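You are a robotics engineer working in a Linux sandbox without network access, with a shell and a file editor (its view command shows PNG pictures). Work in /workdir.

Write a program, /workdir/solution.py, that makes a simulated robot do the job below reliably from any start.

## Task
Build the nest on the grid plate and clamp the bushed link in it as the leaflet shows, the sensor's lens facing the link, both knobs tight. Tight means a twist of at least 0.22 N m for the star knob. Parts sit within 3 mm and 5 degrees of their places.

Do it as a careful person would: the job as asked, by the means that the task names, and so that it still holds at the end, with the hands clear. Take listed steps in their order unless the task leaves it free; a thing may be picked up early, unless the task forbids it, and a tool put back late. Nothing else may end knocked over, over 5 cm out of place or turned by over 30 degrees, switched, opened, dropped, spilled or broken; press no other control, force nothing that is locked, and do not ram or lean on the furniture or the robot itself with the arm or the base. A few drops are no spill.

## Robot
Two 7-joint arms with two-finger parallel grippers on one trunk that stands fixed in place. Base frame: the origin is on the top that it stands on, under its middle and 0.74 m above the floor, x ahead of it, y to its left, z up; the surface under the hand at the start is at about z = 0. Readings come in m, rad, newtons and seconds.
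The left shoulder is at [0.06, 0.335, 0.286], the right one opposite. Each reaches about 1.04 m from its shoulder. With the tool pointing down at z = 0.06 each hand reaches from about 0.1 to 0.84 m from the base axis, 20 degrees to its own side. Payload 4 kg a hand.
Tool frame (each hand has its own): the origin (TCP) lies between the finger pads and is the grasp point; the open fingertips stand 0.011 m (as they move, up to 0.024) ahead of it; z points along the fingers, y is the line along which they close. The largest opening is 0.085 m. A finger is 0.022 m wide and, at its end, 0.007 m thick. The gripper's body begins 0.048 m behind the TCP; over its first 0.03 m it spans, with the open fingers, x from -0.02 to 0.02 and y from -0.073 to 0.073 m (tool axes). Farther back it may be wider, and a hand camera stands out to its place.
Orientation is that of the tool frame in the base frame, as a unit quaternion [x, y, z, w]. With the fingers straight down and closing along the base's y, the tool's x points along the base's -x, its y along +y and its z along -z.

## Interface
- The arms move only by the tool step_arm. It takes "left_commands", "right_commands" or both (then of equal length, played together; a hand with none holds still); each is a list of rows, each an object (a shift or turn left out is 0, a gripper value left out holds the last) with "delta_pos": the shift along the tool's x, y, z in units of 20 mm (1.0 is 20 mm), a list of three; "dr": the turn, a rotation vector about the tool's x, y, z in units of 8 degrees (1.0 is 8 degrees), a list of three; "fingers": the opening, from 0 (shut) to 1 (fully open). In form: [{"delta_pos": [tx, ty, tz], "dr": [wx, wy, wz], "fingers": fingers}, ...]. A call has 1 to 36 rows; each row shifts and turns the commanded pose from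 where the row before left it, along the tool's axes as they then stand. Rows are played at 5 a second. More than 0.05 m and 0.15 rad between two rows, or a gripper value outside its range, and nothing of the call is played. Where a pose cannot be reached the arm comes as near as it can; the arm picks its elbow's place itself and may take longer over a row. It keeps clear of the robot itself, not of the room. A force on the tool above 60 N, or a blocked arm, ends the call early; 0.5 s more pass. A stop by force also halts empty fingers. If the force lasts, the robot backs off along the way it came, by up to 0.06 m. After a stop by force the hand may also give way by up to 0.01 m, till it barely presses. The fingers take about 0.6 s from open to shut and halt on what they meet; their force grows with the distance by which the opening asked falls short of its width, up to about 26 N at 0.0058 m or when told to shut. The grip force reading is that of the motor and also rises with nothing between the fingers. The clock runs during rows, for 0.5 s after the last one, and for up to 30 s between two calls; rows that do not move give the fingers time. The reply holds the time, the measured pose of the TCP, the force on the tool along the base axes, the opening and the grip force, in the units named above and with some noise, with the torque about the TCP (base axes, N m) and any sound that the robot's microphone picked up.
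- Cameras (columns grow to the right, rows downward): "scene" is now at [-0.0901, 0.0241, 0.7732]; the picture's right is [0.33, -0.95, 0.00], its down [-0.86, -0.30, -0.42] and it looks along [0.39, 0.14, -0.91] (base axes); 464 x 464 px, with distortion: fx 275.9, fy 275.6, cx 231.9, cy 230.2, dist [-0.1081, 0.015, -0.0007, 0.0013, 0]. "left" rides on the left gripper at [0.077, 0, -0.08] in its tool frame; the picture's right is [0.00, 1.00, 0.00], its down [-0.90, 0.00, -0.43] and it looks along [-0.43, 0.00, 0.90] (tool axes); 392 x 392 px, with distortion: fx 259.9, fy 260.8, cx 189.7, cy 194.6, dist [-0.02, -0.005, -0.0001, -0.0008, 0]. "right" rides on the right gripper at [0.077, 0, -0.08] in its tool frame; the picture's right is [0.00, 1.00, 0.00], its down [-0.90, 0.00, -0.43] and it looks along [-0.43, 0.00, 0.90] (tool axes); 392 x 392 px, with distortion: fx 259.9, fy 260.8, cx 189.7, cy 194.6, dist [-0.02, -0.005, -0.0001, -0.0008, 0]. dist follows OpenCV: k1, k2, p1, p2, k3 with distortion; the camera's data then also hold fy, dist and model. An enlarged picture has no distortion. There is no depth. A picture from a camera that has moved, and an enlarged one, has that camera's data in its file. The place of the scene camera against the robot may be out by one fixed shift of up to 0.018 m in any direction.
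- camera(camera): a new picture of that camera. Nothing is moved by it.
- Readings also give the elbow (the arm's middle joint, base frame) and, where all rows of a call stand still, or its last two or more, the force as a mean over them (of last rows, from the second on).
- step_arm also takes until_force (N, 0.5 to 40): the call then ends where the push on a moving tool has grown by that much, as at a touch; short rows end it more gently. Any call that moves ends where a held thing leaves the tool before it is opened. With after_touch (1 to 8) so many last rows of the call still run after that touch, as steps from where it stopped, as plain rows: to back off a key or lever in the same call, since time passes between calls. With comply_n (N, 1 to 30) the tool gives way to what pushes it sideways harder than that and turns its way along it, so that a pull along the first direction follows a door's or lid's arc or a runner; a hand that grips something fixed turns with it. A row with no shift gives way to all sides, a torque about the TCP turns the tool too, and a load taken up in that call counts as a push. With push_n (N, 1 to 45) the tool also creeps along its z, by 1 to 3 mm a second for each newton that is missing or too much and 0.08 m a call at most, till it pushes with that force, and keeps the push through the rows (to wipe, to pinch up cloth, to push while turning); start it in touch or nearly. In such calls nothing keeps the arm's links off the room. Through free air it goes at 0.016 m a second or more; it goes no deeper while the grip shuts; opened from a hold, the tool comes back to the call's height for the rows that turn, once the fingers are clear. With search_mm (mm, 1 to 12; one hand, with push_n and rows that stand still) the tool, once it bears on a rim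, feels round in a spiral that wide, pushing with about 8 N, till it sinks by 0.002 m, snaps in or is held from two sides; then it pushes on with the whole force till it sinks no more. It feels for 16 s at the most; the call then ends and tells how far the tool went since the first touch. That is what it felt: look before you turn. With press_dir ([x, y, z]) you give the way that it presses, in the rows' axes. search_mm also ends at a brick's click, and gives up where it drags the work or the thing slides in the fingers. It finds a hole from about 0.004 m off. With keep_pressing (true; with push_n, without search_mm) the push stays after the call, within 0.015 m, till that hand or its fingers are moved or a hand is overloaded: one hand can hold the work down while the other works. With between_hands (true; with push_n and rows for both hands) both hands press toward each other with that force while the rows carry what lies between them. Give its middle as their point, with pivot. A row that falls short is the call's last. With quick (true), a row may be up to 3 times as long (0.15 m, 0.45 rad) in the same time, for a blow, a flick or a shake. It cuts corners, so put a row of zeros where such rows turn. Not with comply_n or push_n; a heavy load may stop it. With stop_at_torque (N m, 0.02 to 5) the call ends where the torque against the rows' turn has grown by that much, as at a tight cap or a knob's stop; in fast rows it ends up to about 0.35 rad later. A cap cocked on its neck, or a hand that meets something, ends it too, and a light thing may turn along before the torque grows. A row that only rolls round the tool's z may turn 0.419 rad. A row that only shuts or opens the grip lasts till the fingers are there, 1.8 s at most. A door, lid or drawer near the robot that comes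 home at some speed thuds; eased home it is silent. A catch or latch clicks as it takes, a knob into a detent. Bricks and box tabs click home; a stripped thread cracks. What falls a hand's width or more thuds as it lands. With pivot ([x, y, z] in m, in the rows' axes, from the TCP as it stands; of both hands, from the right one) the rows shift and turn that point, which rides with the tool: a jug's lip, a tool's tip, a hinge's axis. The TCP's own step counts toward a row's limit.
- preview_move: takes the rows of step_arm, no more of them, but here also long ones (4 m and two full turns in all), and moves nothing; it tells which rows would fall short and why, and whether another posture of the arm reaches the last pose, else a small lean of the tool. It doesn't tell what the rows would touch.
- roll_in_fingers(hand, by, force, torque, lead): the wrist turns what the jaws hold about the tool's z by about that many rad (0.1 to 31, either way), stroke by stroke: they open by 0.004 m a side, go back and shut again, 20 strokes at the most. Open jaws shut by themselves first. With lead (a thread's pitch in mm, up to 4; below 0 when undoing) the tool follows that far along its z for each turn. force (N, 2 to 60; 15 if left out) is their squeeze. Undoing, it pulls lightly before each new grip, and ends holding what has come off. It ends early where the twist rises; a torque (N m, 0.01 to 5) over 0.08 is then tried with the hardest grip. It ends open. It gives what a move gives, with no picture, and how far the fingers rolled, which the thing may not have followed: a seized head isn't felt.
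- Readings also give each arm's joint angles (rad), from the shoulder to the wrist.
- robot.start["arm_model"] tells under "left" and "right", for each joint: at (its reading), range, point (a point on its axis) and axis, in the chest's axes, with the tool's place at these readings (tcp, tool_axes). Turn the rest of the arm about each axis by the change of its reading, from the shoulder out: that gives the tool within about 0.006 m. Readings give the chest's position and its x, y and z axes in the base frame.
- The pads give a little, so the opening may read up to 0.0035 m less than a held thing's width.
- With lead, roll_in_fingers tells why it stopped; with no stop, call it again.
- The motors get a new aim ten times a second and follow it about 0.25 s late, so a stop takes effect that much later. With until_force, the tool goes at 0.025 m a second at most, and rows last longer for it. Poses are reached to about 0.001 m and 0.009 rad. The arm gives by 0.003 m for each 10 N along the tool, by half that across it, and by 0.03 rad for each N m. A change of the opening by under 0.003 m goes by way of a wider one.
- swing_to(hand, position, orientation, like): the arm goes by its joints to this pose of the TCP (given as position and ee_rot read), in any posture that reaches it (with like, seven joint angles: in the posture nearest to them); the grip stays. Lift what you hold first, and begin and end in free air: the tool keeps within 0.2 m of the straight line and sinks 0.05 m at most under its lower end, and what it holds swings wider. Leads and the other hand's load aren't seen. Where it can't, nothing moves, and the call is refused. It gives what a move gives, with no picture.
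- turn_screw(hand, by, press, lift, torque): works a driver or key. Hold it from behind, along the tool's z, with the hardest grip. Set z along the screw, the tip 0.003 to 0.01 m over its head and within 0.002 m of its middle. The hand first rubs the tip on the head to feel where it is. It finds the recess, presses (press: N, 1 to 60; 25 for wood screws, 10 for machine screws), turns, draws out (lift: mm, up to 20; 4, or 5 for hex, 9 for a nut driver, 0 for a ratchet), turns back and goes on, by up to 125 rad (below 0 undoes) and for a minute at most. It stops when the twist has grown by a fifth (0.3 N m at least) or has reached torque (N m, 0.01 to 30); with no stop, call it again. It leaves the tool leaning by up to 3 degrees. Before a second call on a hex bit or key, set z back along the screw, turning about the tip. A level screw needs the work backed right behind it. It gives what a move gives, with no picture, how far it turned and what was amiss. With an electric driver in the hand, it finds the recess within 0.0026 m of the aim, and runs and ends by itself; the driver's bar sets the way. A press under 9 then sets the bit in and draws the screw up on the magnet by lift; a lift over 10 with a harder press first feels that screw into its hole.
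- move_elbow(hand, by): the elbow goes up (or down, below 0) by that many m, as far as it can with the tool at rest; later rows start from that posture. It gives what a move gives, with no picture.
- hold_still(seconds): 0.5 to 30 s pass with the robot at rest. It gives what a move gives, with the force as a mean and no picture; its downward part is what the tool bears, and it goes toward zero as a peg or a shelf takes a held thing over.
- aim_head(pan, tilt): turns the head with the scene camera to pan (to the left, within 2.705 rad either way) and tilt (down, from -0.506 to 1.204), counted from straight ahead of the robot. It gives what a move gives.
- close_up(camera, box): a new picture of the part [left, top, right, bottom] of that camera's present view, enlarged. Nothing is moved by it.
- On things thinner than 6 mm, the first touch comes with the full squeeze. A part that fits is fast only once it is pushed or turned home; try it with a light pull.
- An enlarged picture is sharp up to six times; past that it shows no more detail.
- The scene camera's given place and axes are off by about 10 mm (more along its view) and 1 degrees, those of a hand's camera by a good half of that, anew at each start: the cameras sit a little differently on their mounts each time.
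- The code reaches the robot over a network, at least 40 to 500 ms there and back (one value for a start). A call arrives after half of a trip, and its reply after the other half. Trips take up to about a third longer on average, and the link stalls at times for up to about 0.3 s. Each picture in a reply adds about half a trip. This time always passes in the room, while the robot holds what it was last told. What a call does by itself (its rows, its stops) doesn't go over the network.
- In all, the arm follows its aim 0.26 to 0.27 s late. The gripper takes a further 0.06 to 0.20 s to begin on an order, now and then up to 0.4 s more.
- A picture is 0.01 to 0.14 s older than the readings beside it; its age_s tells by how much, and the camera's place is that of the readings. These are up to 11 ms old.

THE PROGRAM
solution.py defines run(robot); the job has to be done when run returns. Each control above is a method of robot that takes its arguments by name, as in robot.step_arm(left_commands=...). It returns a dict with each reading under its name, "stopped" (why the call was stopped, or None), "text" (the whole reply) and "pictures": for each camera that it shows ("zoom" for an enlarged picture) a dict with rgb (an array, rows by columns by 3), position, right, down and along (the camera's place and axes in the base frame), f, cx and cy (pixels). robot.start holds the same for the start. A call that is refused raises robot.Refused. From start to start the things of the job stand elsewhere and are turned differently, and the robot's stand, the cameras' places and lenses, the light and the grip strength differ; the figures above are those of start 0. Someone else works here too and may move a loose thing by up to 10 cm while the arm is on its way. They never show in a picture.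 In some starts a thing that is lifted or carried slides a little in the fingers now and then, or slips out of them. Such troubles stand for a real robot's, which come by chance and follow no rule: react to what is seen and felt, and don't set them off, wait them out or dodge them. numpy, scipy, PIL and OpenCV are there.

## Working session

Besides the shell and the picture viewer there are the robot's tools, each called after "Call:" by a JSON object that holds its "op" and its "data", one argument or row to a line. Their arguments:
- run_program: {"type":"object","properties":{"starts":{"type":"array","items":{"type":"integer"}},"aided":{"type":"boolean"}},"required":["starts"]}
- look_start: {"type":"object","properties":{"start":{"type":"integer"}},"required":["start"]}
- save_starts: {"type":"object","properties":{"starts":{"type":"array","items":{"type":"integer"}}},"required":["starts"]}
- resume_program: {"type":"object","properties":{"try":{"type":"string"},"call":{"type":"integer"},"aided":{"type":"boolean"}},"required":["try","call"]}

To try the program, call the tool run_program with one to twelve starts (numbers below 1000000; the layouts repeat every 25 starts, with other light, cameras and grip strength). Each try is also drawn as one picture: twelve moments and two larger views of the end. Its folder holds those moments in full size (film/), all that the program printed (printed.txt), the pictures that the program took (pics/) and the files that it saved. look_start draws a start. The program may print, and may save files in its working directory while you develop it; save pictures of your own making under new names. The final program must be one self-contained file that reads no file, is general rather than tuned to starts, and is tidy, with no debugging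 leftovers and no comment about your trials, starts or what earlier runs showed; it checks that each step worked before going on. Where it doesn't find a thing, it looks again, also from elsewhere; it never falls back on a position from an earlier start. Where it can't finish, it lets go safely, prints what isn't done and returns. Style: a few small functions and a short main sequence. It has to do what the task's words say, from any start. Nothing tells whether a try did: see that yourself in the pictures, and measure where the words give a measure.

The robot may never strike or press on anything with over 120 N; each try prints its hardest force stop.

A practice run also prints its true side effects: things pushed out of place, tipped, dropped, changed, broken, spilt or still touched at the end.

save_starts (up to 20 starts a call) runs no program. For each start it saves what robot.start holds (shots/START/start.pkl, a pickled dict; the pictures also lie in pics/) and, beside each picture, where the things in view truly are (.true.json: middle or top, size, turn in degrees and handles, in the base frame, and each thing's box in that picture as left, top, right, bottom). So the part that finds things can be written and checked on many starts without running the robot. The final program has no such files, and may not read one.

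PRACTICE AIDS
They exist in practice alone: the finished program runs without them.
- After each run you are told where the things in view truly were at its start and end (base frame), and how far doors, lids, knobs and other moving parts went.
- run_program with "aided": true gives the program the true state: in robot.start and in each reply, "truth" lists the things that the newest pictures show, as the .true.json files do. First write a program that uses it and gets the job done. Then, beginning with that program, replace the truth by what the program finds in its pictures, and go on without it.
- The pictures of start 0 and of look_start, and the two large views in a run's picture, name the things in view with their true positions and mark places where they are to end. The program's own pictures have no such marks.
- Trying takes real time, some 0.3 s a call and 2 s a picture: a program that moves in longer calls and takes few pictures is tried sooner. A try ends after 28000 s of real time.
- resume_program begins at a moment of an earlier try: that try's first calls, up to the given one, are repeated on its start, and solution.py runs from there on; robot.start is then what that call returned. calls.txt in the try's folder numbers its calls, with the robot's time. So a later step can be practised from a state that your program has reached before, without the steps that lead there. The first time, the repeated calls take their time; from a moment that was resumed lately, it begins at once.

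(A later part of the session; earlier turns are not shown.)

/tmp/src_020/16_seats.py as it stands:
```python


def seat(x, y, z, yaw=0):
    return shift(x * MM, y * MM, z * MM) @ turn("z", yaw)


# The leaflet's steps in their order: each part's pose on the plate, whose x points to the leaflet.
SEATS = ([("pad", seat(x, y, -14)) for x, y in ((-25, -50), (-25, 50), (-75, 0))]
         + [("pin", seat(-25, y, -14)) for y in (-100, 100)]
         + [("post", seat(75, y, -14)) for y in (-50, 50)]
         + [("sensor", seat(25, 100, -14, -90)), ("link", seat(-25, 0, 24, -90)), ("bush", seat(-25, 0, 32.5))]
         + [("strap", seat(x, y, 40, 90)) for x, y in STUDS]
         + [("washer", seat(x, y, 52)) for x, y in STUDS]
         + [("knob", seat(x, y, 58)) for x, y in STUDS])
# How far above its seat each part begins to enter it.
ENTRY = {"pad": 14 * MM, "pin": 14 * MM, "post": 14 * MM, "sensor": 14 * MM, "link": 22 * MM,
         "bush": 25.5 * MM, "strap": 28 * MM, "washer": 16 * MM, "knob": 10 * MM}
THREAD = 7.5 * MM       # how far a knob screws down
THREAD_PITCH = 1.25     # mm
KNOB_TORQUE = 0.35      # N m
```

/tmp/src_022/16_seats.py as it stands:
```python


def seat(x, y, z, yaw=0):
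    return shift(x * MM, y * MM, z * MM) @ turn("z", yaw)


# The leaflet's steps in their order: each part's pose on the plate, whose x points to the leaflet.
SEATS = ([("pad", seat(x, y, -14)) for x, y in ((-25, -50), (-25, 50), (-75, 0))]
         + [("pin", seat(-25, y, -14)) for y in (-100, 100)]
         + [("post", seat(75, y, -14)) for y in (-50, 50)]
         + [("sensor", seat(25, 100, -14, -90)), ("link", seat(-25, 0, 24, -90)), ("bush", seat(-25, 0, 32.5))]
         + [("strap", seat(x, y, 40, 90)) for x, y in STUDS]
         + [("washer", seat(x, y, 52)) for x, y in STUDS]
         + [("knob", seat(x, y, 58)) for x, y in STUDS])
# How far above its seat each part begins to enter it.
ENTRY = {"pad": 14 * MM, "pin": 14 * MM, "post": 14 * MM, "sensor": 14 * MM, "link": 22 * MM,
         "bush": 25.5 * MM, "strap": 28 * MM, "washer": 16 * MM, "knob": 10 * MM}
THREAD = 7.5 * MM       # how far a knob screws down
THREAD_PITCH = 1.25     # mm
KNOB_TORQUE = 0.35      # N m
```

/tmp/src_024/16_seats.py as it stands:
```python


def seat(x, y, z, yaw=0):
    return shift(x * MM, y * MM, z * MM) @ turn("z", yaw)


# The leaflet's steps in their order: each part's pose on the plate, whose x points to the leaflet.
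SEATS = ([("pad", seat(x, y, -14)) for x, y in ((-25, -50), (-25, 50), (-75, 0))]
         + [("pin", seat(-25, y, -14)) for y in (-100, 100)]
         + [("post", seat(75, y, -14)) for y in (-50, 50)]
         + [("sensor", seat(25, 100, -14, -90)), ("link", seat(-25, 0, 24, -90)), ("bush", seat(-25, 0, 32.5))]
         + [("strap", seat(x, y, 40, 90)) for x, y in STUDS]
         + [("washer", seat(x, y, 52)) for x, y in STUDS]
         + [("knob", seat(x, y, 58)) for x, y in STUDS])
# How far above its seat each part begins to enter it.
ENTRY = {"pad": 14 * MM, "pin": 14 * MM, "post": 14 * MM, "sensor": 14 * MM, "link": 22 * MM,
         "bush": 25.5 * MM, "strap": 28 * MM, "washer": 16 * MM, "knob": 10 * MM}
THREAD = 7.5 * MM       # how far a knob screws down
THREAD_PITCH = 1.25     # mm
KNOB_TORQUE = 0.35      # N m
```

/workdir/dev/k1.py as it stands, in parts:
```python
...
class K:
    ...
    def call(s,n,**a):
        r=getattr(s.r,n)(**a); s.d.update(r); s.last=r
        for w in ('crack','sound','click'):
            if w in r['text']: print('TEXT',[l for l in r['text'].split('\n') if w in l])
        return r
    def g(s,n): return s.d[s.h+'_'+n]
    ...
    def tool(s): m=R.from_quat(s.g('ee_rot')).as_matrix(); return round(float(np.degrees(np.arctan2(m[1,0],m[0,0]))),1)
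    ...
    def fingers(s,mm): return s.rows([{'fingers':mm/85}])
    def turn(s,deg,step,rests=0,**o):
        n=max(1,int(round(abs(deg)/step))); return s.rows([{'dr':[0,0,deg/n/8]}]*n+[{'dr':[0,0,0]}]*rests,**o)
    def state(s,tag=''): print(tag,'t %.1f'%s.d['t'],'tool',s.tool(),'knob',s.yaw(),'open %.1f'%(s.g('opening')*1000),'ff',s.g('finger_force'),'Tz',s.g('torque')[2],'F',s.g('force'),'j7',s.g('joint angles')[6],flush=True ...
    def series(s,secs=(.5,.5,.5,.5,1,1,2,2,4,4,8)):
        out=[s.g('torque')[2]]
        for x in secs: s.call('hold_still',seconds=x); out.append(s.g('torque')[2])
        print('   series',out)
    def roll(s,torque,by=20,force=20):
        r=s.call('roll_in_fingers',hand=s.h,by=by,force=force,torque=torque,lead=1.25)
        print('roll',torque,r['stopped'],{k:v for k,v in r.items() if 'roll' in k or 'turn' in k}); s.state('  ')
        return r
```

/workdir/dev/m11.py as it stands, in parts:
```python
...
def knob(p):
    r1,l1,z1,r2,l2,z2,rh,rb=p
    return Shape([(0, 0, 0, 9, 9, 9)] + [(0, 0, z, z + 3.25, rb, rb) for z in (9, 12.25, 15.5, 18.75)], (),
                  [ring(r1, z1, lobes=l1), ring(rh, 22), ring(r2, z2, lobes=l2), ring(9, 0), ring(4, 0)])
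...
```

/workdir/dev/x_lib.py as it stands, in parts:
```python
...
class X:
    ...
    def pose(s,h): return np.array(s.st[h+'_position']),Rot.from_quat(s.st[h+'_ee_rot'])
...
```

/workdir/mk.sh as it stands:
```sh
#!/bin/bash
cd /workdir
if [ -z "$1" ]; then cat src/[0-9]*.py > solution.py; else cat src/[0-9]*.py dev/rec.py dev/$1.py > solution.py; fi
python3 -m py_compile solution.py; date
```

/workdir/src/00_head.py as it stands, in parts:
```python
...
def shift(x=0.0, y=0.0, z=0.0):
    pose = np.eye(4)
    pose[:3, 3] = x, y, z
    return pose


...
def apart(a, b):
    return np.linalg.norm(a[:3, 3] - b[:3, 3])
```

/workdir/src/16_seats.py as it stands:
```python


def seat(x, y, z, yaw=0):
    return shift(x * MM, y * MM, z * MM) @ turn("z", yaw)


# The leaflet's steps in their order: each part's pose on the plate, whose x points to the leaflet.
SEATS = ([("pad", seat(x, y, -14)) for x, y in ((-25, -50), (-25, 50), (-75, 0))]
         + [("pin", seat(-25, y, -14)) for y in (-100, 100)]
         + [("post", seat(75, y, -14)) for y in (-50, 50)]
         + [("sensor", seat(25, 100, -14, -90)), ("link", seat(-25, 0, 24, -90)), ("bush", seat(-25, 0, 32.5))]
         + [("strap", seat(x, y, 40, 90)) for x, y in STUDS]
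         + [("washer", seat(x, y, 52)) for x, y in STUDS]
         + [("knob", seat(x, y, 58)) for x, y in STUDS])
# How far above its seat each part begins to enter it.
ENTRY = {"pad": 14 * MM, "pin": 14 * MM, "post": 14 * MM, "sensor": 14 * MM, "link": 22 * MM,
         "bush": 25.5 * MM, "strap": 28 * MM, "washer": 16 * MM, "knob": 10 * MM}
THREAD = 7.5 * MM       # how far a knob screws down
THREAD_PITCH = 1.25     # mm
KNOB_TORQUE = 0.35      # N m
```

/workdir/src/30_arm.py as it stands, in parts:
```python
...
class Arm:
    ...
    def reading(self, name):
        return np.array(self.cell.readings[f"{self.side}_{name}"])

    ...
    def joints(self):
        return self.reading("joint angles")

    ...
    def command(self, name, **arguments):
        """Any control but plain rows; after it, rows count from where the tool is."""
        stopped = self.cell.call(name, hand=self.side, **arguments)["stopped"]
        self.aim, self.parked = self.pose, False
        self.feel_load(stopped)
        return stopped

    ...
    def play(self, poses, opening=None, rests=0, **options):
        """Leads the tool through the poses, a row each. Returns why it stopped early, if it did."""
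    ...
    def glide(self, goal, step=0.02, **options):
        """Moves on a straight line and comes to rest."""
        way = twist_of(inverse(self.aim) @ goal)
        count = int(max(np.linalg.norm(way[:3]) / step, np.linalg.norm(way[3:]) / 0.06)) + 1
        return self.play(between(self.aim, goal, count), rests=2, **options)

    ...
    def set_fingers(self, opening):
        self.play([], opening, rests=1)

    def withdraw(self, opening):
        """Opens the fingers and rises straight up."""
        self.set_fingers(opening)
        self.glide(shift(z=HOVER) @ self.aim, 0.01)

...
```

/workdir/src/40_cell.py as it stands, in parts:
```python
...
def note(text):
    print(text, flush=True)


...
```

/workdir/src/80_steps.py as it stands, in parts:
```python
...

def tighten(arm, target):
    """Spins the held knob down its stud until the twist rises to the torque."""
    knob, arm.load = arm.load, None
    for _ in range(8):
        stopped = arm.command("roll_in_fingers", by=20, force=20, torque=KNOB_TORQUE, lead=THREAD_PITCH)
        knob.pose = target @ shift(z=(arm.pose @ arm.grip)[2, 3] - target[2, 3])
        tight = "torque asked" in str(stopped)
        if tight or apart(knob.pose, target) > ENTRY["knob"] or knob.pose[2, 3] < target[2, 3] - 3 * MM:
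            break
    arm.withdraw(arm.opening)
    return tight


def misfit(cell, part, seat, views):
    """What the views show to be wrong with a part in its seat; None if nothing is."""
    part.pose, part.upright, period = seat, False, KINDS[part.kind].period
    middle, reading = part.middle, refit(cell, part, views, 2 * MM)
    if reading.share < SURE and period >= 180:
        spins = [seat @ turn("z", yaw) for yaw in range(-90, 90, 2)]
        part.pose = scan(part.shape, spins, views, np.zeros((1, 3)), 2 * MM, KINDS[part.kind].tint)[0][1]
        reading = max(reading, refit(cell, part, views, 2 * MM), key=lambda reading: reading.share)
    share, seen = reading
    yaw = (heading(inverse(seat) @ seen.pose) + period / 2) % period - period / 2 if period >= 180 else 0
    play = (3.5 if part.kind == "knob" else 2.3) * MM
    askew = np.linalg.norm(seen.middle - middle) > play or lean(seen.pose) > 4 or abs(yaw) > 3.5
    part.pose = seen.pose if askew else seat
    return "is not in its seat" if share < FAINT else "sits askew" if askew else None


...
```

Call:
{"op": "resume_program", "data": {
  "try": "027_start20",
  "call": 387,
  "aided": true
}}

```text
start 20: the program ran to its end; ended at 1223 s after 108 calls; force stops 0; side effects: none; picture: runs/031_start20/film.png
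truly, at the start (base frame, m): rest pad middle [0.478, 0.336, 0.019], turned 130.0 degrees; rest pad middle [0.153, 0.312, 0.019], turned 10.0 degrees; rest pad middle [0.502, 0.467, 0.019], turned 146.0 degrees; locating pin middle [0.517, 0.555, 0.03], turned -131.0 degrees; locating pin middle [0.177, 0.255, 0.03], turned 153.0 degrees; heel post middle [0.52, 0.602, 0.027], turned 54.0 degrees; heel post middle [0.471, 0.243, 0.027], turned 103.0 degrees; alloy link middle [0.181, -0.161, 0.017], turned -22.0 degrees; clamp strap middle [0.403, -0.088, 0.006], turned -4.0 degrees; thick washer middle [0.43, 0.579, 0.011], turned -64.0 degrees; clamp strap middle [0.548, -0.146, 0.006], turned -172.0 degrees; thick washer middle [0.457, 0.525, 0.011], turned -64.0 degrees; star knob middle [0.476, 0.006, 0.011], turned -172.0 degrees; star knob middle [0.466, -0.127, 0.011], turned 175.0 degrees; washer stand middle [0.443, 0.552, 0.006], turned -64.0 degrees; blue parts board middle [0.325, 0.495, 0.011], turned -90.0 degrees
truly, at the end (base frame, m): part sensor middle [0.355, 0.3, 0.048], turned -90.0 degrees; locating pin middle [0.305, 0.3, 0.048], turned -28.0 degrees; heel post middle [0.405, 0.15, 0.045], turned -9.0 degrees; heel post middle [0.405, 0.25, 0.045], turned 88.0 degrees; alloy link middle [0.285, 0.2, 0.073], turned -90.0 degrees; orange bush middle [0.306, 0.2, 0.081], turned 84.0 degrees; clamp strap middle [0.354, 0.249, 0.078], turned -90.0 degrees; thick washer middle [0.354, 0.15, 0.087], turned -78.0 degrees; clamp strap middle [0.356, 0.149, 0.078], turned -86.0 degrees; thick washer middle [0.355, 0.25, 0.087], turned -139.0 degrees; star knob middle [0.476, 0.006, 0.011], turned -172.0 degrees; star knob middle [0.355, 0.25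, 0.101], turned 144.0 degrees; leaflet middle [0.614, 0.2, 0.133], turned -90.0 degrees; blue parts board middle [0.325, 0.495, 0.011], turned -90.0 degrees; washer stand middle [0.443, 0.552, 0.006], turned -64.0 degrees; type block middle [0.335, -0.85, 0.01], turned -90.0 degrees
start t 874.7 tool 99.7 knob ([(-35.0, 0.103)], [-90.0]) open 53.9 ff 0.0 Tz 0.05 F [0.0, 0.6, -1.1] j7 3.065
roll 0.35 the twist at the wrist rose to the torque asked for {'fingers rolled': 8.29}
   t 937.8 tool -177.5 knob ([(162.0, 0.101)], [-90.0]) open 53.8 ff 0.2 Tz -0.02 F [-0.4, -0.3, -0.4] j7 1.936
back t 940.3 tool -132.8 knob ([(162.0, 0.101)], [-90.0]) open 53.8 ff 0.1 Tz 0.01 F [-0.1, -0.7, 0.9] j7 1.349
shut t 941.9 tool -132.7 knob ([(162.0, 0.101)], [-90.0]) open 33.8 ff 29.3 Tz 0.06 F [0.0, -0.4, 0.5] j7 1.349
[0, 0, 0, 0, 0, 0.65, 0.72, 0.73, 0.66, 0.56]
snug t 946.8 tool -141.5 knob ([(155.0, 0.101)], [-90.0]) open 34.4 ff 29.0 Tz 0.56 F [0.5, -1.2, -0.5] j7 1.47
   series [0.56, 0.48, 0.41, 0.4, 0.36, 0.41, 0.2, 0.19, 0.15]
open t 957.8 tool -142.7 knob ([(154.0, 0.101)], [-90.0]) open 54.2 ff 0.1 Tz 0.01 F [-0.9, 0.2, -1.5] j7 1.487
wait t 988.8 tool -142.7 knob ([(154.0, 0.101)], [-90.0]) open 54.2 ff 0.0 Tz -0.02 F [0.7, -0.5, 0.3] j7 1.487
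wait t 1019.7 tool -142.7 knob ([(154.0, 0.101)], [-90.0]) open 54.2 ff 0.0 Tz 0.0 F [0.3, 0.1, 0.3] j7 1.487
wait t 1050.7 tool -142.7 knob ([(154.0, 0.101)], [-90.0]) open 54.2 ff 0.0 Tz -0.03 F [0.3, 0.2, 0.3] j7 1.487
wait t 1081.7 tool -142.7 knob ([(154.0, 0.101)], [-90.0]) open 54.2 ff 0.0 Tz 0.0 F [-0.2, 0.5, 0.1] j7 1.487
wait t 1112.6 tool -142.7 knob ([(154.0, 0.101)], [-90.0]) open 54.2 ff 0.1 Tz -0.02 F [0.0, 0.6, 0.1] j7 1.487
wait t 1143.7 tool -142.7 knob ([(154.0, 0.101)], [-90.0]) open 54.2 ff 0.0 Tz 0.0 F [0.3, -0.2, 0.0] j7 1.487
shut t 1145.8 tool -142.3 knob ([(154.0, 0.101)], [-90.0]) open 34.0 ff 28.6 Tz 0.1 F [0.6, -0.9, 0.6] j7 1.482
   series [0.65, 0.19, 0.15, 0.37, 0.34, 0.18]
([(153.0, 0.101)], [-90.0])
   series [0.34, 0.31, 0.27, 0.41, 0.2, 0.15]
([(152.0, 0.101)], [-90.0])
   series [0.58, 0.19, 0.35, 0.44, 0.37, 0.46]
([(151.0, 0.101)], [-90.0])
   series [0.54, 0.17, 0.32, 0.38, 0.18, 0.41]
([(150.0, 0.101)], [-90.0])
   series [0.32, 0.17, 0.32, 0.22, 0.5, 0.5]
([(149.0, 0.101)], [-90.0])
   series [0.35, 0.52, 0.38, 0.25, 0.17, 0.45]
([(148.0, 0.101)], [-90.0])
   series [0.43, 0.34, 0.11, 0.48, 0.4, 0.17]
([(147.0, 0.101)], [-90.0])
   series [0.32, 0.47, 0.15, 0.45, 0.15, 0.4]
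([(146.0, 0.101)], [-90.0])
   series [0.31, 0.5, 0.36, 0.45, 0.33, 0.31]
([(145.0, 0.101)], [-90.0])
   series [0.47, 0.25, 0.23, 0.37, 0.16, 0.17]
([(144.0, 0.101)], [-90.0])
```

```bash
cd /workdir; cat > dev/k2.py <<'EOF'
def run(robot):
    k=K(robot); k.state('start')
    for back in (30,50,70,20):
        r=k.roll(0.35)
        k.turn(-back,8,2)
        k.fingers(0); k.state('shut')
        T=[0]*5; Y=[]
        while len(T)<45 and np.mean(T[-6:])<0.45:
            k.turn(2,2,4); T.append(k.g('torque')[2])
        print(T[5:]); k.state('snug'); k.series((.5,)*10)
        k.fingers(54); k.state('open')
        k.call('roll_in_fingers',hand=k.h,by=-1.0,force=26,torque=1,lead=-1.25); k.state('undone')
        k.fingers(54)
EOF
cat dev/k1.py dev/k2.py > solution.py
```

```text
(no output)
```

Call:
{"op": "resume_program", "data": {
  "try": "027_start20",
  "call": 387,
  "aided": true
}}

```text
start 20: the program ran to its end; ended at 1313 s after 214 calls; force stops 0; side effects: none; picture: runs/032_start20/film.png
truly, at the start (base frame, m): rest pad middle [0.478, 0.336, 0.019], turned 130.0 degrees; rest pad middle [0.153, 0.312, 0.019], turned 10.0 degrees; rest pad middle [0.502, 0.467, 0.019], turned 146.0 degrees; locating pin middle [0.517, 0.555, 0.03], turned -131.0 degrees; locating pin middle [0.177, 0.255, 0.03], turned 153.0 degrees; heel post middle [0.52, 0.602, 0.027], turned 54.0 degrees; heel post middle [0.471, 0.243, 0.027], turned 103.0 degrees; alloy link middle [0.181, -0.161, 0.017], turned -22.0 degrees; clamp strap middle [0.403, -0.088, 0.006], turned -4.0 degrees; thick washer middle [0.43, 0.579, 0.011], turned -64.0 degrees; clamp strap middle [0.548, -0.146, 0.006], turned -172.0 degrees; thick washer middle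 [0.457, 0.525, 0.011], turned -64.0 degrees; star knob middle [0.476, 0.006, 0.011], turned -172.0 degrees; star knob middle [0.466, -0.127, 0.011], turned 175.0 degrees; washer stand middle [0.443, 0.552, 0.006], turned -64.0 degrees; blue parts board middle [0.325, 0.495, 0.011], turned -90.0 degrees
truly, at the end (base frame, m): rest pad middle [0.305, 0.25, 0.037], turned 55.0 degrees; rest pad middle [0.255, 0.2, 0.037], turned -20.0 degrees; rest pad middle [0.305, 0.15, 0.037], turned 56.0 degrees; part sensor middle [0.355, 0.3, 0.048], turned -90.0 degrees; locating pin middle [0.305, 0.3, 0.048], turned -28.0 degrees; heel post middle [0.405, 0.25, 0.045], turned 88.0 degrees; alloy link middle [0.285, 0.2, 0.073], turned -90.0 degrees; orange bush middle [0.306, 0.2, 0.081], turned 84.0 degrees; clamp strap middle [0.354, 0.249, 0.078], turned -90.0 degrees; thick washer middle [0.355, 0.15, 0.087], turned -78.0 degrees; clamp strap middle [0.356, 0.149, 0.078], turned -86.0 degrees; thick washer middle [0.356, 0.25, 0.087], turned -139.0 degrees; star knob middle [0.476, 0.006, 0.011], turned -172.0 degrees; star knob middle [0.355, 0.25, 0.101], turned -159.0 degrees; leaflet middle [0.614, 0.2, 0.133], turned -90.0 degrees; blue parts board middle [0.325, 0.495, 0.011], turned -90.0 degrees
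 0.17, 0.37, 0.42, 0.41, 0.29, 0.39, 0.21, 0.24, 0.46, 0.37, 0.38, 0.57, 0.27, 0.54, 0.22, 0.28, 0.54, 0.51, 0.42, 0.23, 0.17, 0.23, 0.06, 0.07, 0.28, 0.19, 0.11, 0.23, 0.11, 0.05, -0.07, 0.0, -0.07, -0.16, 0.14]
snug t 1091.1 tool 175.4 knob ([(152.0, 0.101)], [-90.0]) open 33.7 ff 25.8 Tz 0.14 F [-1.1, -2.9, -0.8] j7 2.093
   series [0.14, -0.09, 0.19, -0.04, 0.12, 0.15, -0.15, 0.11, -0.03, 0.14, 0.06]
open t 1104.7 tool 175.1 knob ([(152.0, 0.101)], [-90.0]) open 54.8 ff 0.0 Tz 0.01 F [0.3, -1.0, -0.4] j7 2.1
undone t 1112.1 tool -127.5 knob ([(-151.0, 0.101)], [-90.0]) open 50.6 ff 0.0 Tz 0.03 F [0.2, 0.2, 1.0] j7 1.374
roll 0.35 the twist at the wrist rose to the torque asked for {'fingers rolled': 0.175}
   t 1127.0 tool -154.3 knob ([(-178.0, 0.101)], [-90.0]) open 50.7 ff 0.1 Tz -0.02 F [-0.5, 0.2, 0.2] j7 1.728
shut t 1131.6 tool -84.5 knob ([(-178.0, 0.101)], [-90.0]) open 36.0 ff 29.2 Tz 0.04 F [0.2, -0.4, -0.1] j7 0.794
[0.29, 0.27, 0.25, 0.26, 0.29, 0.29, 0.22, 0.17, 0.15, 0.1, 0.15, 0.08, 0.02, -0.1, -0.04, 0.2, 0.23, 0.32, 0.33, 0.4, 0.14, 0.45, 0.43, 0.21, 0.5, 0.52, 0.29, 0.49, 0.48, 0.34, 0.34, 0.39, 0.2, 0.26, 0.39, 0.17, 0.41, 0.17, 0.25, 0.31]
snug t 1202.4 tool -164.1 knob ([(151.0, 0.101)], [-90.0]) open 36.0 ff 28.8 Tz 0.31 F [-0.5, 1.2, 1.1] j7 1.873
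   series [0.31, 0.07, 0.13, -0.01, 0.0, -0.19, -0.11, -0.18, 0.16, -0.13, -0.18]
open t 1216.0 tool -164.5 knob ([(151.0, 0.101)], [-90.0]) open 54.0 ff 0.1 Tz -0.01 F [0.3, 0.2, 0.1] j7 1.881
undone t 1223.4 tool -106.9 knob ([(-176.0, 0.101)], [-90.0]) open 53.5 ff 0.0 Tz 0.01 F [0.6, 0.4, 0.5] j7 1.157
roll 0.35 the twist at the wrist rose to the torque asked for {'fingers rolled': 0.017}
   t 1236.7 tool -111.9 knob ([(179.0, 0.101)], [-90.0]) open 50.7 ff 0.0 Tz 0.03 F [-0.1, 0.5, 0.3] j7 1.227
shut t 1240.4 tool -91.9 knob ([(179.0, 0.101)], [-90.0]) open 35.9 ff 28.7 Tz 0.02 F [0.1, 0.6, 1.5] j7 0.953
[0.23, 0.09, 0.2, 0.15, 0.16, 0.12, -0.02, 0.04, -0.07, -0.07, 0.29, 0.17, 0.21, 0.26, 0.23, 0.37, 0.27, 0.41, 0.32, 0.23, 0.4, 0.29, 0.38, 0.4, 0.63, 0.53, 0.41, 0.46]
snug t 1289.6 tool -146.9 knob ([(152.0, 0.101)], [-90.0]) open 34.8 ff 28.9 Tz 0.46 F [2.9, -1.8, -0.2] j7 1.7
   series [0.46, 0.35, 0.26, 0.08, 0.35, 0.27, 0.27, 0.31, 0.25, 0.17, 0.13]
open t 1303.6 tool -147.7 knob ([(151.0, 0.101)], [-90.0]) open 54.2 ff 0.0 Tz -0.03 F [0.3, -0.1, -0.9] j7 1.717
undone t 1311.1 tool -90.3 knob ([(-159.0, 0.101)], [-90.0]) open 51.4 ff 0.0 Tz -0.02 F [0.5, 0.9, -0.2] j7 0.972
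```

```bash
cd /workdir; cut -c1-330 runs/032_start20/printed.txt
```

```text
start t 874.7 tool 99.7 knob ([(-35.0, 0.103)], [-90.0]) open 53.9 ff 0.0 Tz 0.05 F [0.0, 0.6, -1.1] j7 3.065
roll 0.35 the twist at the wrist rose to the torque asked for {'fingers rolled': 8.29}
   t 937.8 tool -177.5 knob ([(162.0, 0.101)], [-90.0]) open 53.8 ff 0.2 Tz -0.02 F [-0.4, -0.3, -0.4] j7 1.936
shut t 941.8 tool -147.8 knob ([(162.0, 0.101)], [-90.0]) open 36.0 ff 28.9 Tz 0.01 F [0.7, 0.3, 0.3] j7 1.545
[0.33, 0.25, 0.24, 0.15, 0.12, 0.19, 0.12, 0.03, 0.01, 0.01, -0.02, -0.04, -0.18, -0.08, 0.3, 0.47, 0.61, 0.56, 0.26, 0.34, 0.47]
snug t 979.8 tool 171.4 knob ([(152.0, 0.101)], [-90.0]) open 33.9 ff 29.0 Tz 0.47 F [1.1, -0.3, 0.3] j7 2.087
   series [0.47, 0.26, 0.35, 0.15, 0.28, 0.36, 0.32, 0.21, 0.18, 0.11, 0.39]
open t 993.1 tool 170.5 knob ([(151.0, 0.101)], [-90.0]) open 54.1 ff 0.0 Tz 0.02 F [0.6, -0.4, -1.0] j7 2.101
undone t 1000.6 tool -132.4 knob ([(-156.0, 0.101)], [-90.0]) open 51.1 ff 0.1 Tz 0.0 F [0.6, 0.3, 0.2] j7 1.389
roll 0.35 the twist at the wrist rose to the torque asked for {'fingers rolled': 0.279}
   t 1015.7 tool -154.9 knob ([(-179.0, 0.101)], [-90.0]) open 50.9 ff 0.0 Tz 0.02 F [-0.2, -0.4, 0.0] j7 1.693
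shut t 1020.1 tool -105.0 knob ([(-179.0, 0.101)], [-90.0]) open 34.9 ff 28.7 Tz -0.07 F [0.1, -0.4, -0.2] j7 1.038
[-0.01, -0.04, 0.17, 0.24, 0.38, 0.17, 0.37, 0.42, 0.41, 0.29, 0.39, 0.21, 0.24, 0.46, 0.37, 0.38, 0.57, 0.27, 0.54, 0.22, 0.28, 0.54, 0.51, 0.42, 0.23, 0.17, 0.23, 0.06, 0.07, 0.28, 0.19, 0.11, 0.23, 0.11, 0.05, -0.07, 0.0, -0.07, -0.16, 0.14]
snug t 1091.1 tool 175.4 knob ([(152.0, 0.101)], [-90.0]) open 33.7 ff 25.8 Tz 0.14 F [-1.1, -2.9, -0.8] j7 2.093
   series [0.14, -0.09, 0.19, -0.04, 0.12, 0.15, -0.15, 0.11, -0.03, 0.14, 0.06]
open t 1104.7 tool 175.1 knob ([(152.0, 0.101)], [-90.0]) open 54.8 ff 0.0 Tz 0.01 F [0.3, -1.0, -0.4] j7 2.1
undone t 1112.1 tool -127.5 knob ([(-151.0, 0.101)], [-90.0]) open 50.6 ff 0.0 Tz 0.03 F [0.2, 0.2, 1.0] j7 1.374
roll 0.35 the twist at the wrist rose to the torque asked for {'fingers rolled': 0.175}
   t 1127.0 tool -154.3 knob ([(-178.0, 0.101)], [-90.0]) open 50.7 ff 0.1 Tz -0.02 F [-0.5, 0.2, 0.2] j7 1.728
shut t 1131.6 tool -84.5 knob ([(-178.0, 0.101)], [-90.0]) open 36.0 ff 29.2 Tz 0.04 F [0.2, -0.4, -0.1] j7 0.794
[0.29, 0.27, 0.25, 0.26, 0.29, 0.29, 0.22, 0.17, 0.15, 0.1, 0.15, 0.08, 0.02, -0.1, -0.04, 0.2, 0.23, 0.32, 0.33, 0.4, 0.14, 0.45, 0.43, 0.21, 0.5, 0.52, 0.29, 0.49, 0.48, 0.34, 0.34, 0.39, 0.2, 0.26, 0.39, 0.17, 0.41, 0.17, 0.25, 0.31]
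snug t 1202.4 tool -164.1 knob ([(151.0, 0.101)], [-90.0]) open 36.0 ff 28.8 Tz 0.31 F [-0.5, 1.2, 1.1] j7 1.873
   series [0.31, 0.07, 0.13, -0.01, 0.0, -0.19, -0.11, -0.18, 0.16, -0.13, -0.18]
open t 1216.0 tool -164.5 knob ([(151.0, 0.101)], [-90.0]) open 54.0 ff 0.1 Tz -0.01 F [0.3, 0.2, 0.1] j7 1.881
undone t 1223.4 tool -106.9 knob ([(-176.0, 0.101)], [-90.0]) open 53.5 ff 0.0 Tz 0.01 F [0.6, 0.4, 0.5] j7 1.157
roll 0.35 the twist at the wrist rose to the torque asked for {'fingers rolled': 0.017}
   t 1236.7 tool -111.9 knob ([(179.0, 0.101)], [-90.0]) open 50.7 ff 0.0 Tz 0.03 F [-0.1, 0.5, 0.3] j7 1.227
shut t 1240.4 tool -91.9 knob ([(179.0, 0.101)], [-90.0]) open 35.9 ff 28.7 Tz 0.02 F [0.1, 0.6, 1.5] j7 0.953
[0.23, 0.09, 0.2, 0.15, 0.16, 0.12, -0.02, 0.04, -0.07, -0.07, 0.29, 0.17, 0.21, 0.26, 0.23, 0.37, 0.27, 0.41, 0.32, 0.23, 0.4, 0.29, 0.38, 0.4, 0.63, 0.53, 0.41, 0.46]
snug t 1289.6 tool -146.9 knob ([(152.0, 0.101)], [-90.0]) open 34.8 ff 28.9 Tz 0.46 F [2.9, -1.8, -0.2] j7 1.7
   series [0.46, 0.35, 0.26, 0.08, 0.35, 0.27, 0.27, 0.31, 0.25, 0.17, 0.13]
open t 1303.6 tool -147.7 knob ([(151.0, 0.101)], [-90.0]) open 54.2 ff 0.0 Tz -0.03 F [0.3, -0.1, -0.9] j7 1.717
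undone t 1311.1 tool -90.3 knob ([(-159.0, 0.101)], [-90.0]) open 51.4 ff 0.0 Tz -0.02 F [0.5, 0.9, -0.2] j7 0.972
```

```bash
cd /workdir; cp -r src /tmp/src_032; python3 - <<'EOF'
exec(open('/workdir/dev/ed.py').read())
import inspect
print(open('/workdir/dev/ed.py').read())
EOF
python3 - <<'EOF'
import re
p='/workdir/src/80_steps.py'; s=open(p).read()
a=s.index('def tighten('); b=s.index('def misfit(')
new='''def nip_up(arm):
    """Turns the snug knob on in small steps until it is hand-tight. Returns the lasting twist that it bore."""
    if arm.joints[6] * arm.linkage.axes[6] @ arm.linkage.tool[:3, 2] > 0:
        arm.glide(arm.aim @ turn("z", -110))        # leaves the wrist room for the stroke
    arm.set_fingers(0)
    twists, borne = [], 0.0
    while borne < HAND_TIGHT and len(twists) < 50 and not arm.play([arm.aim @ turn("z", 2)]):
        twists.append(-arm.reading("torque") @ arm.pose[:3, 2])
        borne = max(borne, sum(twists[-5:]) / 5)
    note(f"The knob bears a twist of {borne:.2f} N m.")
    return borne


def tighten(arm, target):
    """Spins the held knob down its stud, nips it up and lets go. Returns whether it is tight."""
    knob, arm.load = arm.load, None
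    for _ in range(8):
        stopped = arm.command("roll_in_fingers", by=20, force=20, torque=SNUG, lead=THREAD_PITCH)
        knob.pose = target @ shift(z=(arm.pose @ arm.grip)[2, 3] - target[2, 3])
        snug = "torque asked" in str(stopped)
        if snug or apart(knob.pose, target) > ENTRY["knob"] or knob.pose[2, 3] < target[2, 3] - 3 * MM:
            break
    tight = snug and nip_up(arm) > 1.3 * TIGHT
    arm.withdraw(arm.hold.opening)
    return tight


'''
open(p,'w').write(s[:a]+new+s[b:])
p='/workdir/src/16_seats.py'; s=open(p).read()
s=s.replace("KNOB_TORQUE = 0.35      # N m\n","# Twists on a knob (N m): what the job asks for, where spinning it down ends, and where nipping it up ends.\nTIGHT, SNUG, HAND_TIGHT = 0.22, 0.3, 0.58\n")
open(p,'w').write(s)
EOF
cat dev/x6.py
```

```text
def sub(p,old,new,cnt=1):
    p='/workdir/src/'+p if '/' not in p else p
    s=open(p).read(); assert old in s,(p,old); open(p,'w').write(s.replace(old,new,cnt))
def cut(p,a,b,new):
    p='/workdir/src/'+p if '/' not in p else p
    s=open(p).read(); i=s.index(a); j=s.index(b,i) if b else len(s); open(p,'w').write(s[:i]+new+s[j:])

for n in ('settle','calibrate','calibrate_scene','inspect','suspects','search','next_plan','take','see_grip','bring','set_down','press_home','tighten','misfit','unload','sight'): traced(n)
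_st=study
def study(cell,camera,view):
    old=list(cell.parts); _st(cell,camera,view); dbg('study',view.cam,brief([p for p in cell.parts if p not in old]),cell.missing())
_in=inspect
def inspect(cell,g):
    old=list(cell.parts); _in(cell,g); dbg('  inspected',brief([p for p in cell.parts if p not in old]))
_rf=refit
def refit(cell,thing,views,*a,**k):
    r=_rf(cell,thing,views,*a,**k)
    if TAG[0] in('misfit','sight') and views[0].scale(thing.middle)>2500: dbg('    refit',brief(r),'d',np.round((r.thing.middle-thing.middle)*1000,1),'dh %.1f'%(heading(r.thing.pose)-heading(thing.pose)))
    return r
_fit=fit
def fit(shape,pose,views,*a,**k):
    r=_fit(shape,pose,views,*a,**k)
    if TAG[0]=='see_grip':
        T=inverse(views[0].tool); dbg('    inhand %.2f'%r[1],np.round((place(T@r[0],shape.middle)-place(T@pose,shape.middle))*1000,1),np.round(np.degrees(twist_of(T@r[0]@inverse(T@pose))[3:]),1))
    return r
_call=Cell.call; NC=[0]
def call(self,name,**a):
    NC[0]+=1
    r=_call(self,name,**a)
    if name not in('camera','close_up') and (TAG[0] in('take','set_down','press_home','tighten') or r['stopped']):
        s='left' if 'left_commands' in a else a.get('hand','right')
        dbg('      #%d'%NC[0],name,{k:v for k,v in a.items() if 'commands' not in k and k not in('hand','press_dir','position','like','orientation')},np.round(np.array(r[s+'_position'])*1000,1),'F',r[s+'_force'],'open %.1f'%(r[s+'_opening']*1000),str(r['stopped'])[:170])
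    return r
Cell.call=call
_run=run
def run(robot):
    try: _run(robot)
    finally:
        save(CELL[0]); print('t',CELL[0].readings['t'],'real %.0f'%(_tm.time()-T0),'calls',NC[0])
```

```bash
cd /workdir; sed -i 's/TIGHT, SNUG, HAND_TIGHT = 0.22, 0.3, 0.58/TIGHT, SNUG, HAND_TIGHT = 0.22, 0.35, 0.58/' src/16_seats.py; sed -i "s/'open %.1f'%(r\[s+'_opening'\]\*1000),str/'open %.1f'%(r[s+'_opening']*1000),'Tz',r[s+'_torque'][2],'ff',r[s+'_finger_force'],'j7',r[s+'_joint angles'][6],str/" dev/x6.py; grep -c "Tz" dev/x6.py; ./mk.sh x6
```

```text
1
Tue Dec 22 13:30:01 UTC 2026
```

Call:
{"op": "run_program", "data": {
  "starts": [53,60,63,71,72,73]
}}

```text
start 53: the program ran to its end; ended at 1203 s after 503 calls; force stops 0; side effects: none; picture: runs/033_start53/film.png
truly, at the start (base frame, m): rest pad middle [0.403, 0.641, 0.019], turned -32.0 degrees; rest pad middle [0.455, 0.398, 0.019], turned 150.0 degrees; rest pad middle [0.385, 0.371, 0.019], turned -156.0 degrees; locating pin middle [0.512, 0.522, 0.03], turned -46.0 degrees; locating pin middle [0.354, 0.653, 0.012], turned 4.0 degrees; heel post middle [0.475, 0.666, 0.027], turned 45.0 degrees; alloy link middle [0.191, -0.027, 0.017], turned -72.0 degrees; orange bush middle [0.463, 0.173, 0.018], turned -148.0 degrees; clamp strap middle [0.379, -0.104, 0.006], turned -176.0 degrees; thick washer middle [0.46, 0.532, 0.011], turned -94.0 degrees; clamp strap middle [0.596, -0.144, 0.006], turned -72.0 degrees; thick washer middle [0.455, 0.472, 0.011], turned -94.0 degrees; star knob middle [0.438, -0.097, 0.011], turned -120.0 degrees; star knob middle [0.45, -0.206, 0.011], turned 121.0 degrees; leaflet middle [0.607, 0.196, 0.133], turned -90.0 degrees; blue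 parts board middle [0.325, 0.495, 0.011], turned -90.0 degrees
truly, at the end (base frame, m): rest pad middle [0.305, 0.15, 0.037], turned -153.0 degrees; rest pad middle [0.255, 0.2, 0.037], turned 55.0 degrees; part sensor middle [0.355, 0.3, 0.048], turned -90.0 degrees; locating pin middle [0.305, 0.1, 0.048], turned -106.0 degrees; locating pin middle [0.305, 0.3, 0.048], turned 58.0 degrees; alloy link middle [0.285, 0.2, 0.073], turned -90.0 degrees; orange bush middle [0.305, 0.199, 0.081], turned -149.0 degrees; clamp strap middle [0.355, 0.25, 0.078], turned -90.0 degrees; clamp strap middle [0.354, 0.151, 0.078], turned -90.0 degrees; thick washer middle [0.355, 0.149, 0.087], turned -113.0 degrees; star knob middle [0.355, 0.25, 0.101], turned -131.0 degrees; star knob middle [0.355, 0.15, 0.101], turned 92.0 degrees; blue parts board middle [0.325, 0.495, 0.011], turned -90.0 degrees; washer stand middle [0.458, 0.502, 0.006], turned -94.0 degrees
932 The knob bears a twist of 0.59 N m.
1192 The knob bears a twist of 0.59 N m.
1203 The nest is built and both knobs are tight.
t 1202.8 real 1127 calls 503

start 60: the program ran to its end; ended at 1363 s after 530 calls; force stops 0; side effects: none; picture: runs/033_start60/film.png
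truly, at the start (base frame, m): rest pad middle [0.205, 0.53, 0.019], turned 61.0 degrees; rest pad middle [0.456, 0.354, 0.019], turned 21.0 degrees; rest pad middle [0.474, 0.41, 0.019], turned 131.0 degrees; part sensor middle [0.447, 0.293, 0.03], turned 95.0 degrees; locating pin middle [0.217, 0.434, 0.012], turned -86.0 degrees; locating pin middle [0.347, 0.356, 0.03], turned -10.0 degrees; heel post middle [0.415, 0.417, 0.027], turned 112.0 degrees; alloy link middle [0.248, -0.144, 0.017], turned -89.0 degrees; orange bush middle [0.271, 0.685, 0.018], turned -132.0 degrees; clamp strap middle [0.129, 0.166, 0.006], turned 21.0 degrees; thick washer middle [0.491, 0.595, 0.011], turned -99.0 degrees; clamp strap middle [0.46, -0.019, 0.006], turned 174.0 degrees; thick washer middle [0.482, 0.536, 0.011], turned -99.0 degrees; star knob middle [0.522, -0.143, 0.011], turned -49.0 degrees; star knob middle [0.353, -0.304, 0.011], turned -53.0 degrees; leaflet middle [0.614, 0.2, 0.133], turned -90.0 degrees
truly, at the end (base frame, m): rest pad middle [0.305, 0.15, 0.037], turned 116.0 degrees; part sensor middle [0.355, 0.3, 0.048], turned -89.0 degrees; locating pin middle [0.305, 0.1, 0.048], turned -160.0 degrees; heel post middle [0.405, 0.15, 0.045], turned 97.0 degrees; heel post middle [0.405, 0.25, 0.045], turned 147.0 degrees; alloy link middle [0.285, 0.2, 0.073], turned -90.0 degrees; orange bush middle [0.305, 0.2, 0.081], turned 63.0 degrees; clamp strap middle [0.356, 0.15, 0.078], turned -90.0 degrees; clamp strap middle [0.354, 0.249, 0.078], turned -90.0 degrees; thick washer middle [0.355, 0.149, 0.087], turned -173.0 degrees; star knob middle [0.355, 0.25, 0.101], turned -39.0 degrees; star knob middle [0.355, 0.15, 0.101], turned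 -112.0 degrees; blue parts board middle [0.325, 0.495, 0.011], turned -90.0 degrees; washer stand middle [0.487, 0.565, 0.006], turned -99.0 degrees
1094 The knob bears a twist of 0.60 N m.
1352 The knob bears a twist of 0.58 N m.
1362 The nest is built and both knobs are tight.
t 1362.5 real 1235 calls 530

start 63: the program ran to its end; ended at 1187 s after 501 calls; force stops 0; side effects: none; picture: runs/033_start63/film.png
truly, at the start (base frame, m): rest pad middle [0.588, 0.527, 0.019], turned -39.0 degrees; rest pad middle [0.617, 0.463, 0.019], turned -131.0 degrees; rest pad middle [0.443, 0.213, 0.019], turned 101.0 degrees; part sensor middle [0.423, 0.154, 0.03], turned 177.0 degrees; locating pin middle [0.481, 0.259, 0.03], turned -143.0 degrees; locating pin middle [0.423, 0.282, 0.03], turned -8.0 degrees; heel post middle [0.303, 0.48, 0.027], turned 149.0 degrees; heel post middle [0.348, 0.532, 0.027], turned -52.0 degrees; alloy link middle [-0.116, 0.105, 0.017], turned 37.0 degrees; orange bush middle [0.271, 0.41, 0.018], turned 40.0 degrees; clamp strap middle [0.097, -0.037, 0.006], turned -34.0 degrees; thick washer middle [0.641, 0.325, 0.011], turned -163.0 degrees; clamp strap middle [0.171, -0.134, 0.006], turned 31.0 degrees; thick washer middle [0.584, 0.308, 0.011], turned -163.0 degrees; star knob middle [-0.021, -0.108, 0.011], turned -48.0 degrees; star knob middle [0.251, -0.197, 0.011], turned -35.0 degrees
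truly, at the end (base frame, m): rest pad middle [0.18, 0.173, 0.037], turned 11.0 degrees; part sensor middle [0.322, 0.244, 0.048], turned -135.0 degrees; heel post middle [0.322, 0.173, 0.045], turned 149.0 degrees; heel post middle [0.251, 0.103, 0.045], turned -142.0 degrees; alloy link middle [0.202, 0.223, 0.073], turned -135.0 degrees; orange bush middle [0.216, 0.209, 0.081], turned -5.0 degrees; clamp strap middle [0.216, 0.137, 0.078], turned 45.0 degrees; thick washer middle [0.216, 0.137, 0.087], turned 137.0 degrees; clamp strap middle [0.286, 0.209, 0.078], turned 45.0 degrees; star knob middle [0.216, 0.138, 0.101], turned -112.0 degrees; star knob middle [0.286, 0.209, 0.101], turned -25.0 degrees; blue parts board middle [0.438, 0.403, 0.011], turned -135.0 degrees
936 The knob bears a twist of 0.59 N m.
1178 The knob bears a twist of 0.60 N m.
1186 The nest is built and both knobs are tight.
t 1186.5 real 1130 calls 501

start 71: the program ran to its end; ended at 1592 s after 612 calls; force stops 0; side effects: none; picture: runs/033_start71/film.png
truly, at the start (base frame, m): rest pad middle [0.618, 0.501, 0.019], turned 161.0 degrees; rest pad middle [0.441, 0.379, 0.019], turned 142.0 degrees; rest pad middle [0.39, 0.644, 0.019], turned 33.0 degrees; part sensor middle [0.308, 0.319, 0.03], turned -94.0 degrees; locating pin middle [0.208, 0.376, 0.03], turned -66.0 degrees; locating pin middle [0.346, 0.593, 0.03], turned -70.0 degrees; heel post middle [0.121, 0.221, 0.027], turned 82.0 degrees; heel post middle [0.132, 0.338, 0.027], turned -69.0 degrees; alloy link middle [0.219, -0.15, 0.017], turned -66.0 degrees; orange bush middle [0.49, 0.249, 0.018], turned 161.0 degrees; clamp strap middle [0.475, -0.168, 0.006], turned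 172.0 degrees; thick washer middle [0.502, 0.524, 0.011], turned -96.0 degrees; clamp strap middle [0.384, -0.115, 0.006], turned -13.0 degrees; thick washer middle [0.496, 0.464, 0.011], turned -96.0 degrees; star knob middle [0.415, -0.342, 0.011], turned 60.0 degrees; star knob middle [0.39, -0.281, 0.011], turned -86.0 degrees
truly, at the end (base frame, m): rest pad middle [0.305, 0.2, 0.037], turned 117.0 degrees; rest pad middle [0.255, 0.15, 0.037], turned 38.0 degrees; rest pad middle [0.305, 0.1, 0.037], turned -12.0 degrees; part sensor middle [0.355, 0.25, 0.048], turned -90.0 degrees; locating pin middle [0.305, 0.05, 0.048], turned 110.0 degrees; alloy link middle [0.285, 0.15, 0.073], turned -90.0 degrees; orange bush middle [0.306, 0.15, 0.081], turned 147.0 degrees; clamp strap middle [0.355, 0.2, 0.078], turned -90.0 degrees; thick washer middle [0.355, 0.1, 0.087], turned 174.0 degrees; clamp strap middle [0.354, 0.099, 0.078], turned 90.0 degrees; star knob middle [0.355, 0.2, 0.101], turned -3.0 degrees; star knob middle [0.355, 0.1, 0.101], turned 24.0 degrees; blue parts board middle [0.325, 0.445, 0.011], turned -90.0 degrees
992 The knob is no longer where it was.
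992 Another go at the knob: the knob is not where it was
1294 The knob bears a twist of 0.58 N m.
1580 The knob bears a twist of 0.64 N m.
1592 The nest is built and both knobs are tight.
t 1592.3 real 1491 calls 612

start 72: the program ran to its end; ended at 1268 s after 508 calls; force stops 0; side effects: none; picture: runs/033_start72/film.png
truly, at the start (base frame, m): rest pad middle [0.408, 0.729, 0.019], turned -62.0 degrees; rest pad middle [0.386, 0.464, 0.019], turned -20.0 degrees; rest pad middle [0.439, 0.574, 0.019], turned 19.0 degrees; part sensor middle [0.426, 0.228, 0.03], turned 3.0 degrees; locating pin middle [0.253, 0.717, 0.03], turned 77.0 degrees; locating pin middle [0.145, 0.673, 0.03], turned -140.0 degrees; heel post middle [0.444, 0.306, 0.027], turned -4.0 degrees; alloy link middle [0.153, -0.074, 0.017], turned -86.0 degrees; orange bush middle [0.46, 0.717, 0.018], turned 178.0 degrees; clamp strap middle [0.337, -0.035, 0.006], turned 14.0 degrees; thick washer middle [0.372, 0.657, 0.011], turned -91.0 degrees; clamp strap middle [0.52, -0.016, 0.006], turned 97.0 degrees; thick washer middle [0.371, 0.597, 0.011], turned -91.0 degrees; star knob middle [0.416, 0.061, 0.011], turned -137.0 degrees; star knob middle [0.411, -0.074, 0.011], turned -71.0 degrees; leaflet middle [0.571, 0.278, 0.133], turned -90.0 degrees
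truly, at the end (base frame, m): rest pad middle [0.255, 0.2, 0.037], turned -62.0 degrees; part sensor middle [0.305, 0.35, 0.048], turned -90.0 degrees; locating pin middle [0.255, 0.15, 0.048], turned 47.0 degrees; locating pin middle [0.255, 0.35, 0.048], turned -79.0 degrees; heel post middle [0.355, 0.201, 0.045], turned -49.0 degrees; alloy link middle [0.235, 0.249, 0.073], turned -90.0 degrees; orange bush middle [0.255, 0.249, 0.081], turned 162.0 degrees; clamp strap middle [0.304, 0.3, 0.078], turned -90.0 degrees; clamp strap middle [0.304, 0.2, 0.078], turned 90.0 degrees; thick washer middle [0.305, 0.2, 0.087], turned -114.0 degrees; star knob middle [0.305, 0.3, 0.101], turned 178.0 degrees; star knob middle [0.305, 0.2, 0.101], turned -93.0 degrees; figure seven punch middle [0.259, -0.72, 0.03], turned -90.0 degrees; figure eight punch middle [0.259, -0.76, 0.03], turned -90.0 degrees; blue parts board middle [0.275, 0.545, 0.011], turned -90.0 degrees; figure one punch middle [0.311, -0.72, 0.03], turned -90.0 degrees
995 The knob bears a twist of 0.61 N m.
1259 The knob bears a twist of 0.59 N m.
1268 The nest is built and both knobs are tight.
t 1267.8 real 1193 calls 508

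start 73: the program ran to its end; ended at 1398 s after 655 calls; force stops 0; side effects: none; picture: runs/033_start73/film.png
truly, at the start (base frame, m): rest pad middle [0.476, 0.579, 0.019], turned -14.0 degrees; rest pad middle [0.533, 0.555, 0.019], turned -105.0 degrees; locating pin middle [0.421, 0.295, 0.03], turned -55.0 degrees; locating pin middle [0.093, 0.213, 0.03], turned 82.0 degrees; heel post middle [0.213, 0.412, 0.027], turned -132.0 degrees; alloy link middle [0.25, -0.166, 0.017], turned -74.0 degrees; orange bush middle [0.177, 0.762, 0.018], turned 97.0 degrees; clamp strap middle [0.43, -0.037, 0.006], turned 171.0 degrees; thick washer middle [0.379, 0.607, 0.011], turned -79.0 degrees; clamp strap middle [0.354, -0.019, 0.006], turned 2.0 degrees; thick washer middle [0.39, 0.548, 0.011], turned -79.0 degrees; star knob middle [0.241, 0.034, 0.011], turned 75.0 degrees; star knob middle [0.522, -0.144, 0.011], turned 115.0 degrees; washer stand middle [0.385, 0.578, 0.006], turned -79.0 degrees; blue parts board middle [0.276, 0.553, 0.011], turned -90.0 degrees; leaflet middle [0.555, 0.263, 0.133], turned -91.0 degrees
truly, at the end (base frame, m): rest pad middle [0.205, 0.25, 0.037], turned 152.0 degrees; part sensor middle [0.305, 0.35, 0.048], turned -90.0 degrees; locating pin middle [0.255, 0.15, 0.048], turned -64.0 degrees; alloy link middle [0.234, 0.25, 0.073], turned -90.0 degrees; orange bush middle [0.254, 0.25, 0.081], turned 52.0 degrees; clamp strap middle [0.305, 0.301, 0.078], turned -90.0 degrees; clamp strap middle [0.305, 0.2, 0.078], turned 90.0 degrees; thick washer middle [0.305, 0.2, 0.087], turned -159.0 degrees; star knob middle [0.305, 0.2, 0.101], turned 45.0 degrees; star knob middle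 [0.305, 0.3, 0.101], turned 144.0 degrees; figure seven punch middle [0.259, -0.72, 0.03], turned -90.0 degrees; blue parts board middle [0.276, 0.553, 0.011], turned -90.0 degrees; figure one punch middle [0.311, -0.72, 0.03], turned -90.0 degrees; type block middle [0.285, -0.8, 0.01], turned -90.0 degrees; washer stand middle [0.385, 0.577, 0.006], turned -79.0 degrees
306 Another go at the pad: the pad cannot be put down as it is held
306 While freeing the left hand: the pad cannot be put down as it is held
306 While freeing the left hand: the pad cannot be put down as it is held
397 Another go at the pin: the pin slipped out of the fingers
398 Trying another viewpoint: the left arm was held up: stopped (left hand): the held thing left the tool; the commanded pose is now the measured one
1116 The knob bears a twist of 0.51 N m.
1387 The knob bears a twist of 0.50 N m.
1398 The nest is built and both knobs are tight.
t 1397.5 real 1411 calls 655
```

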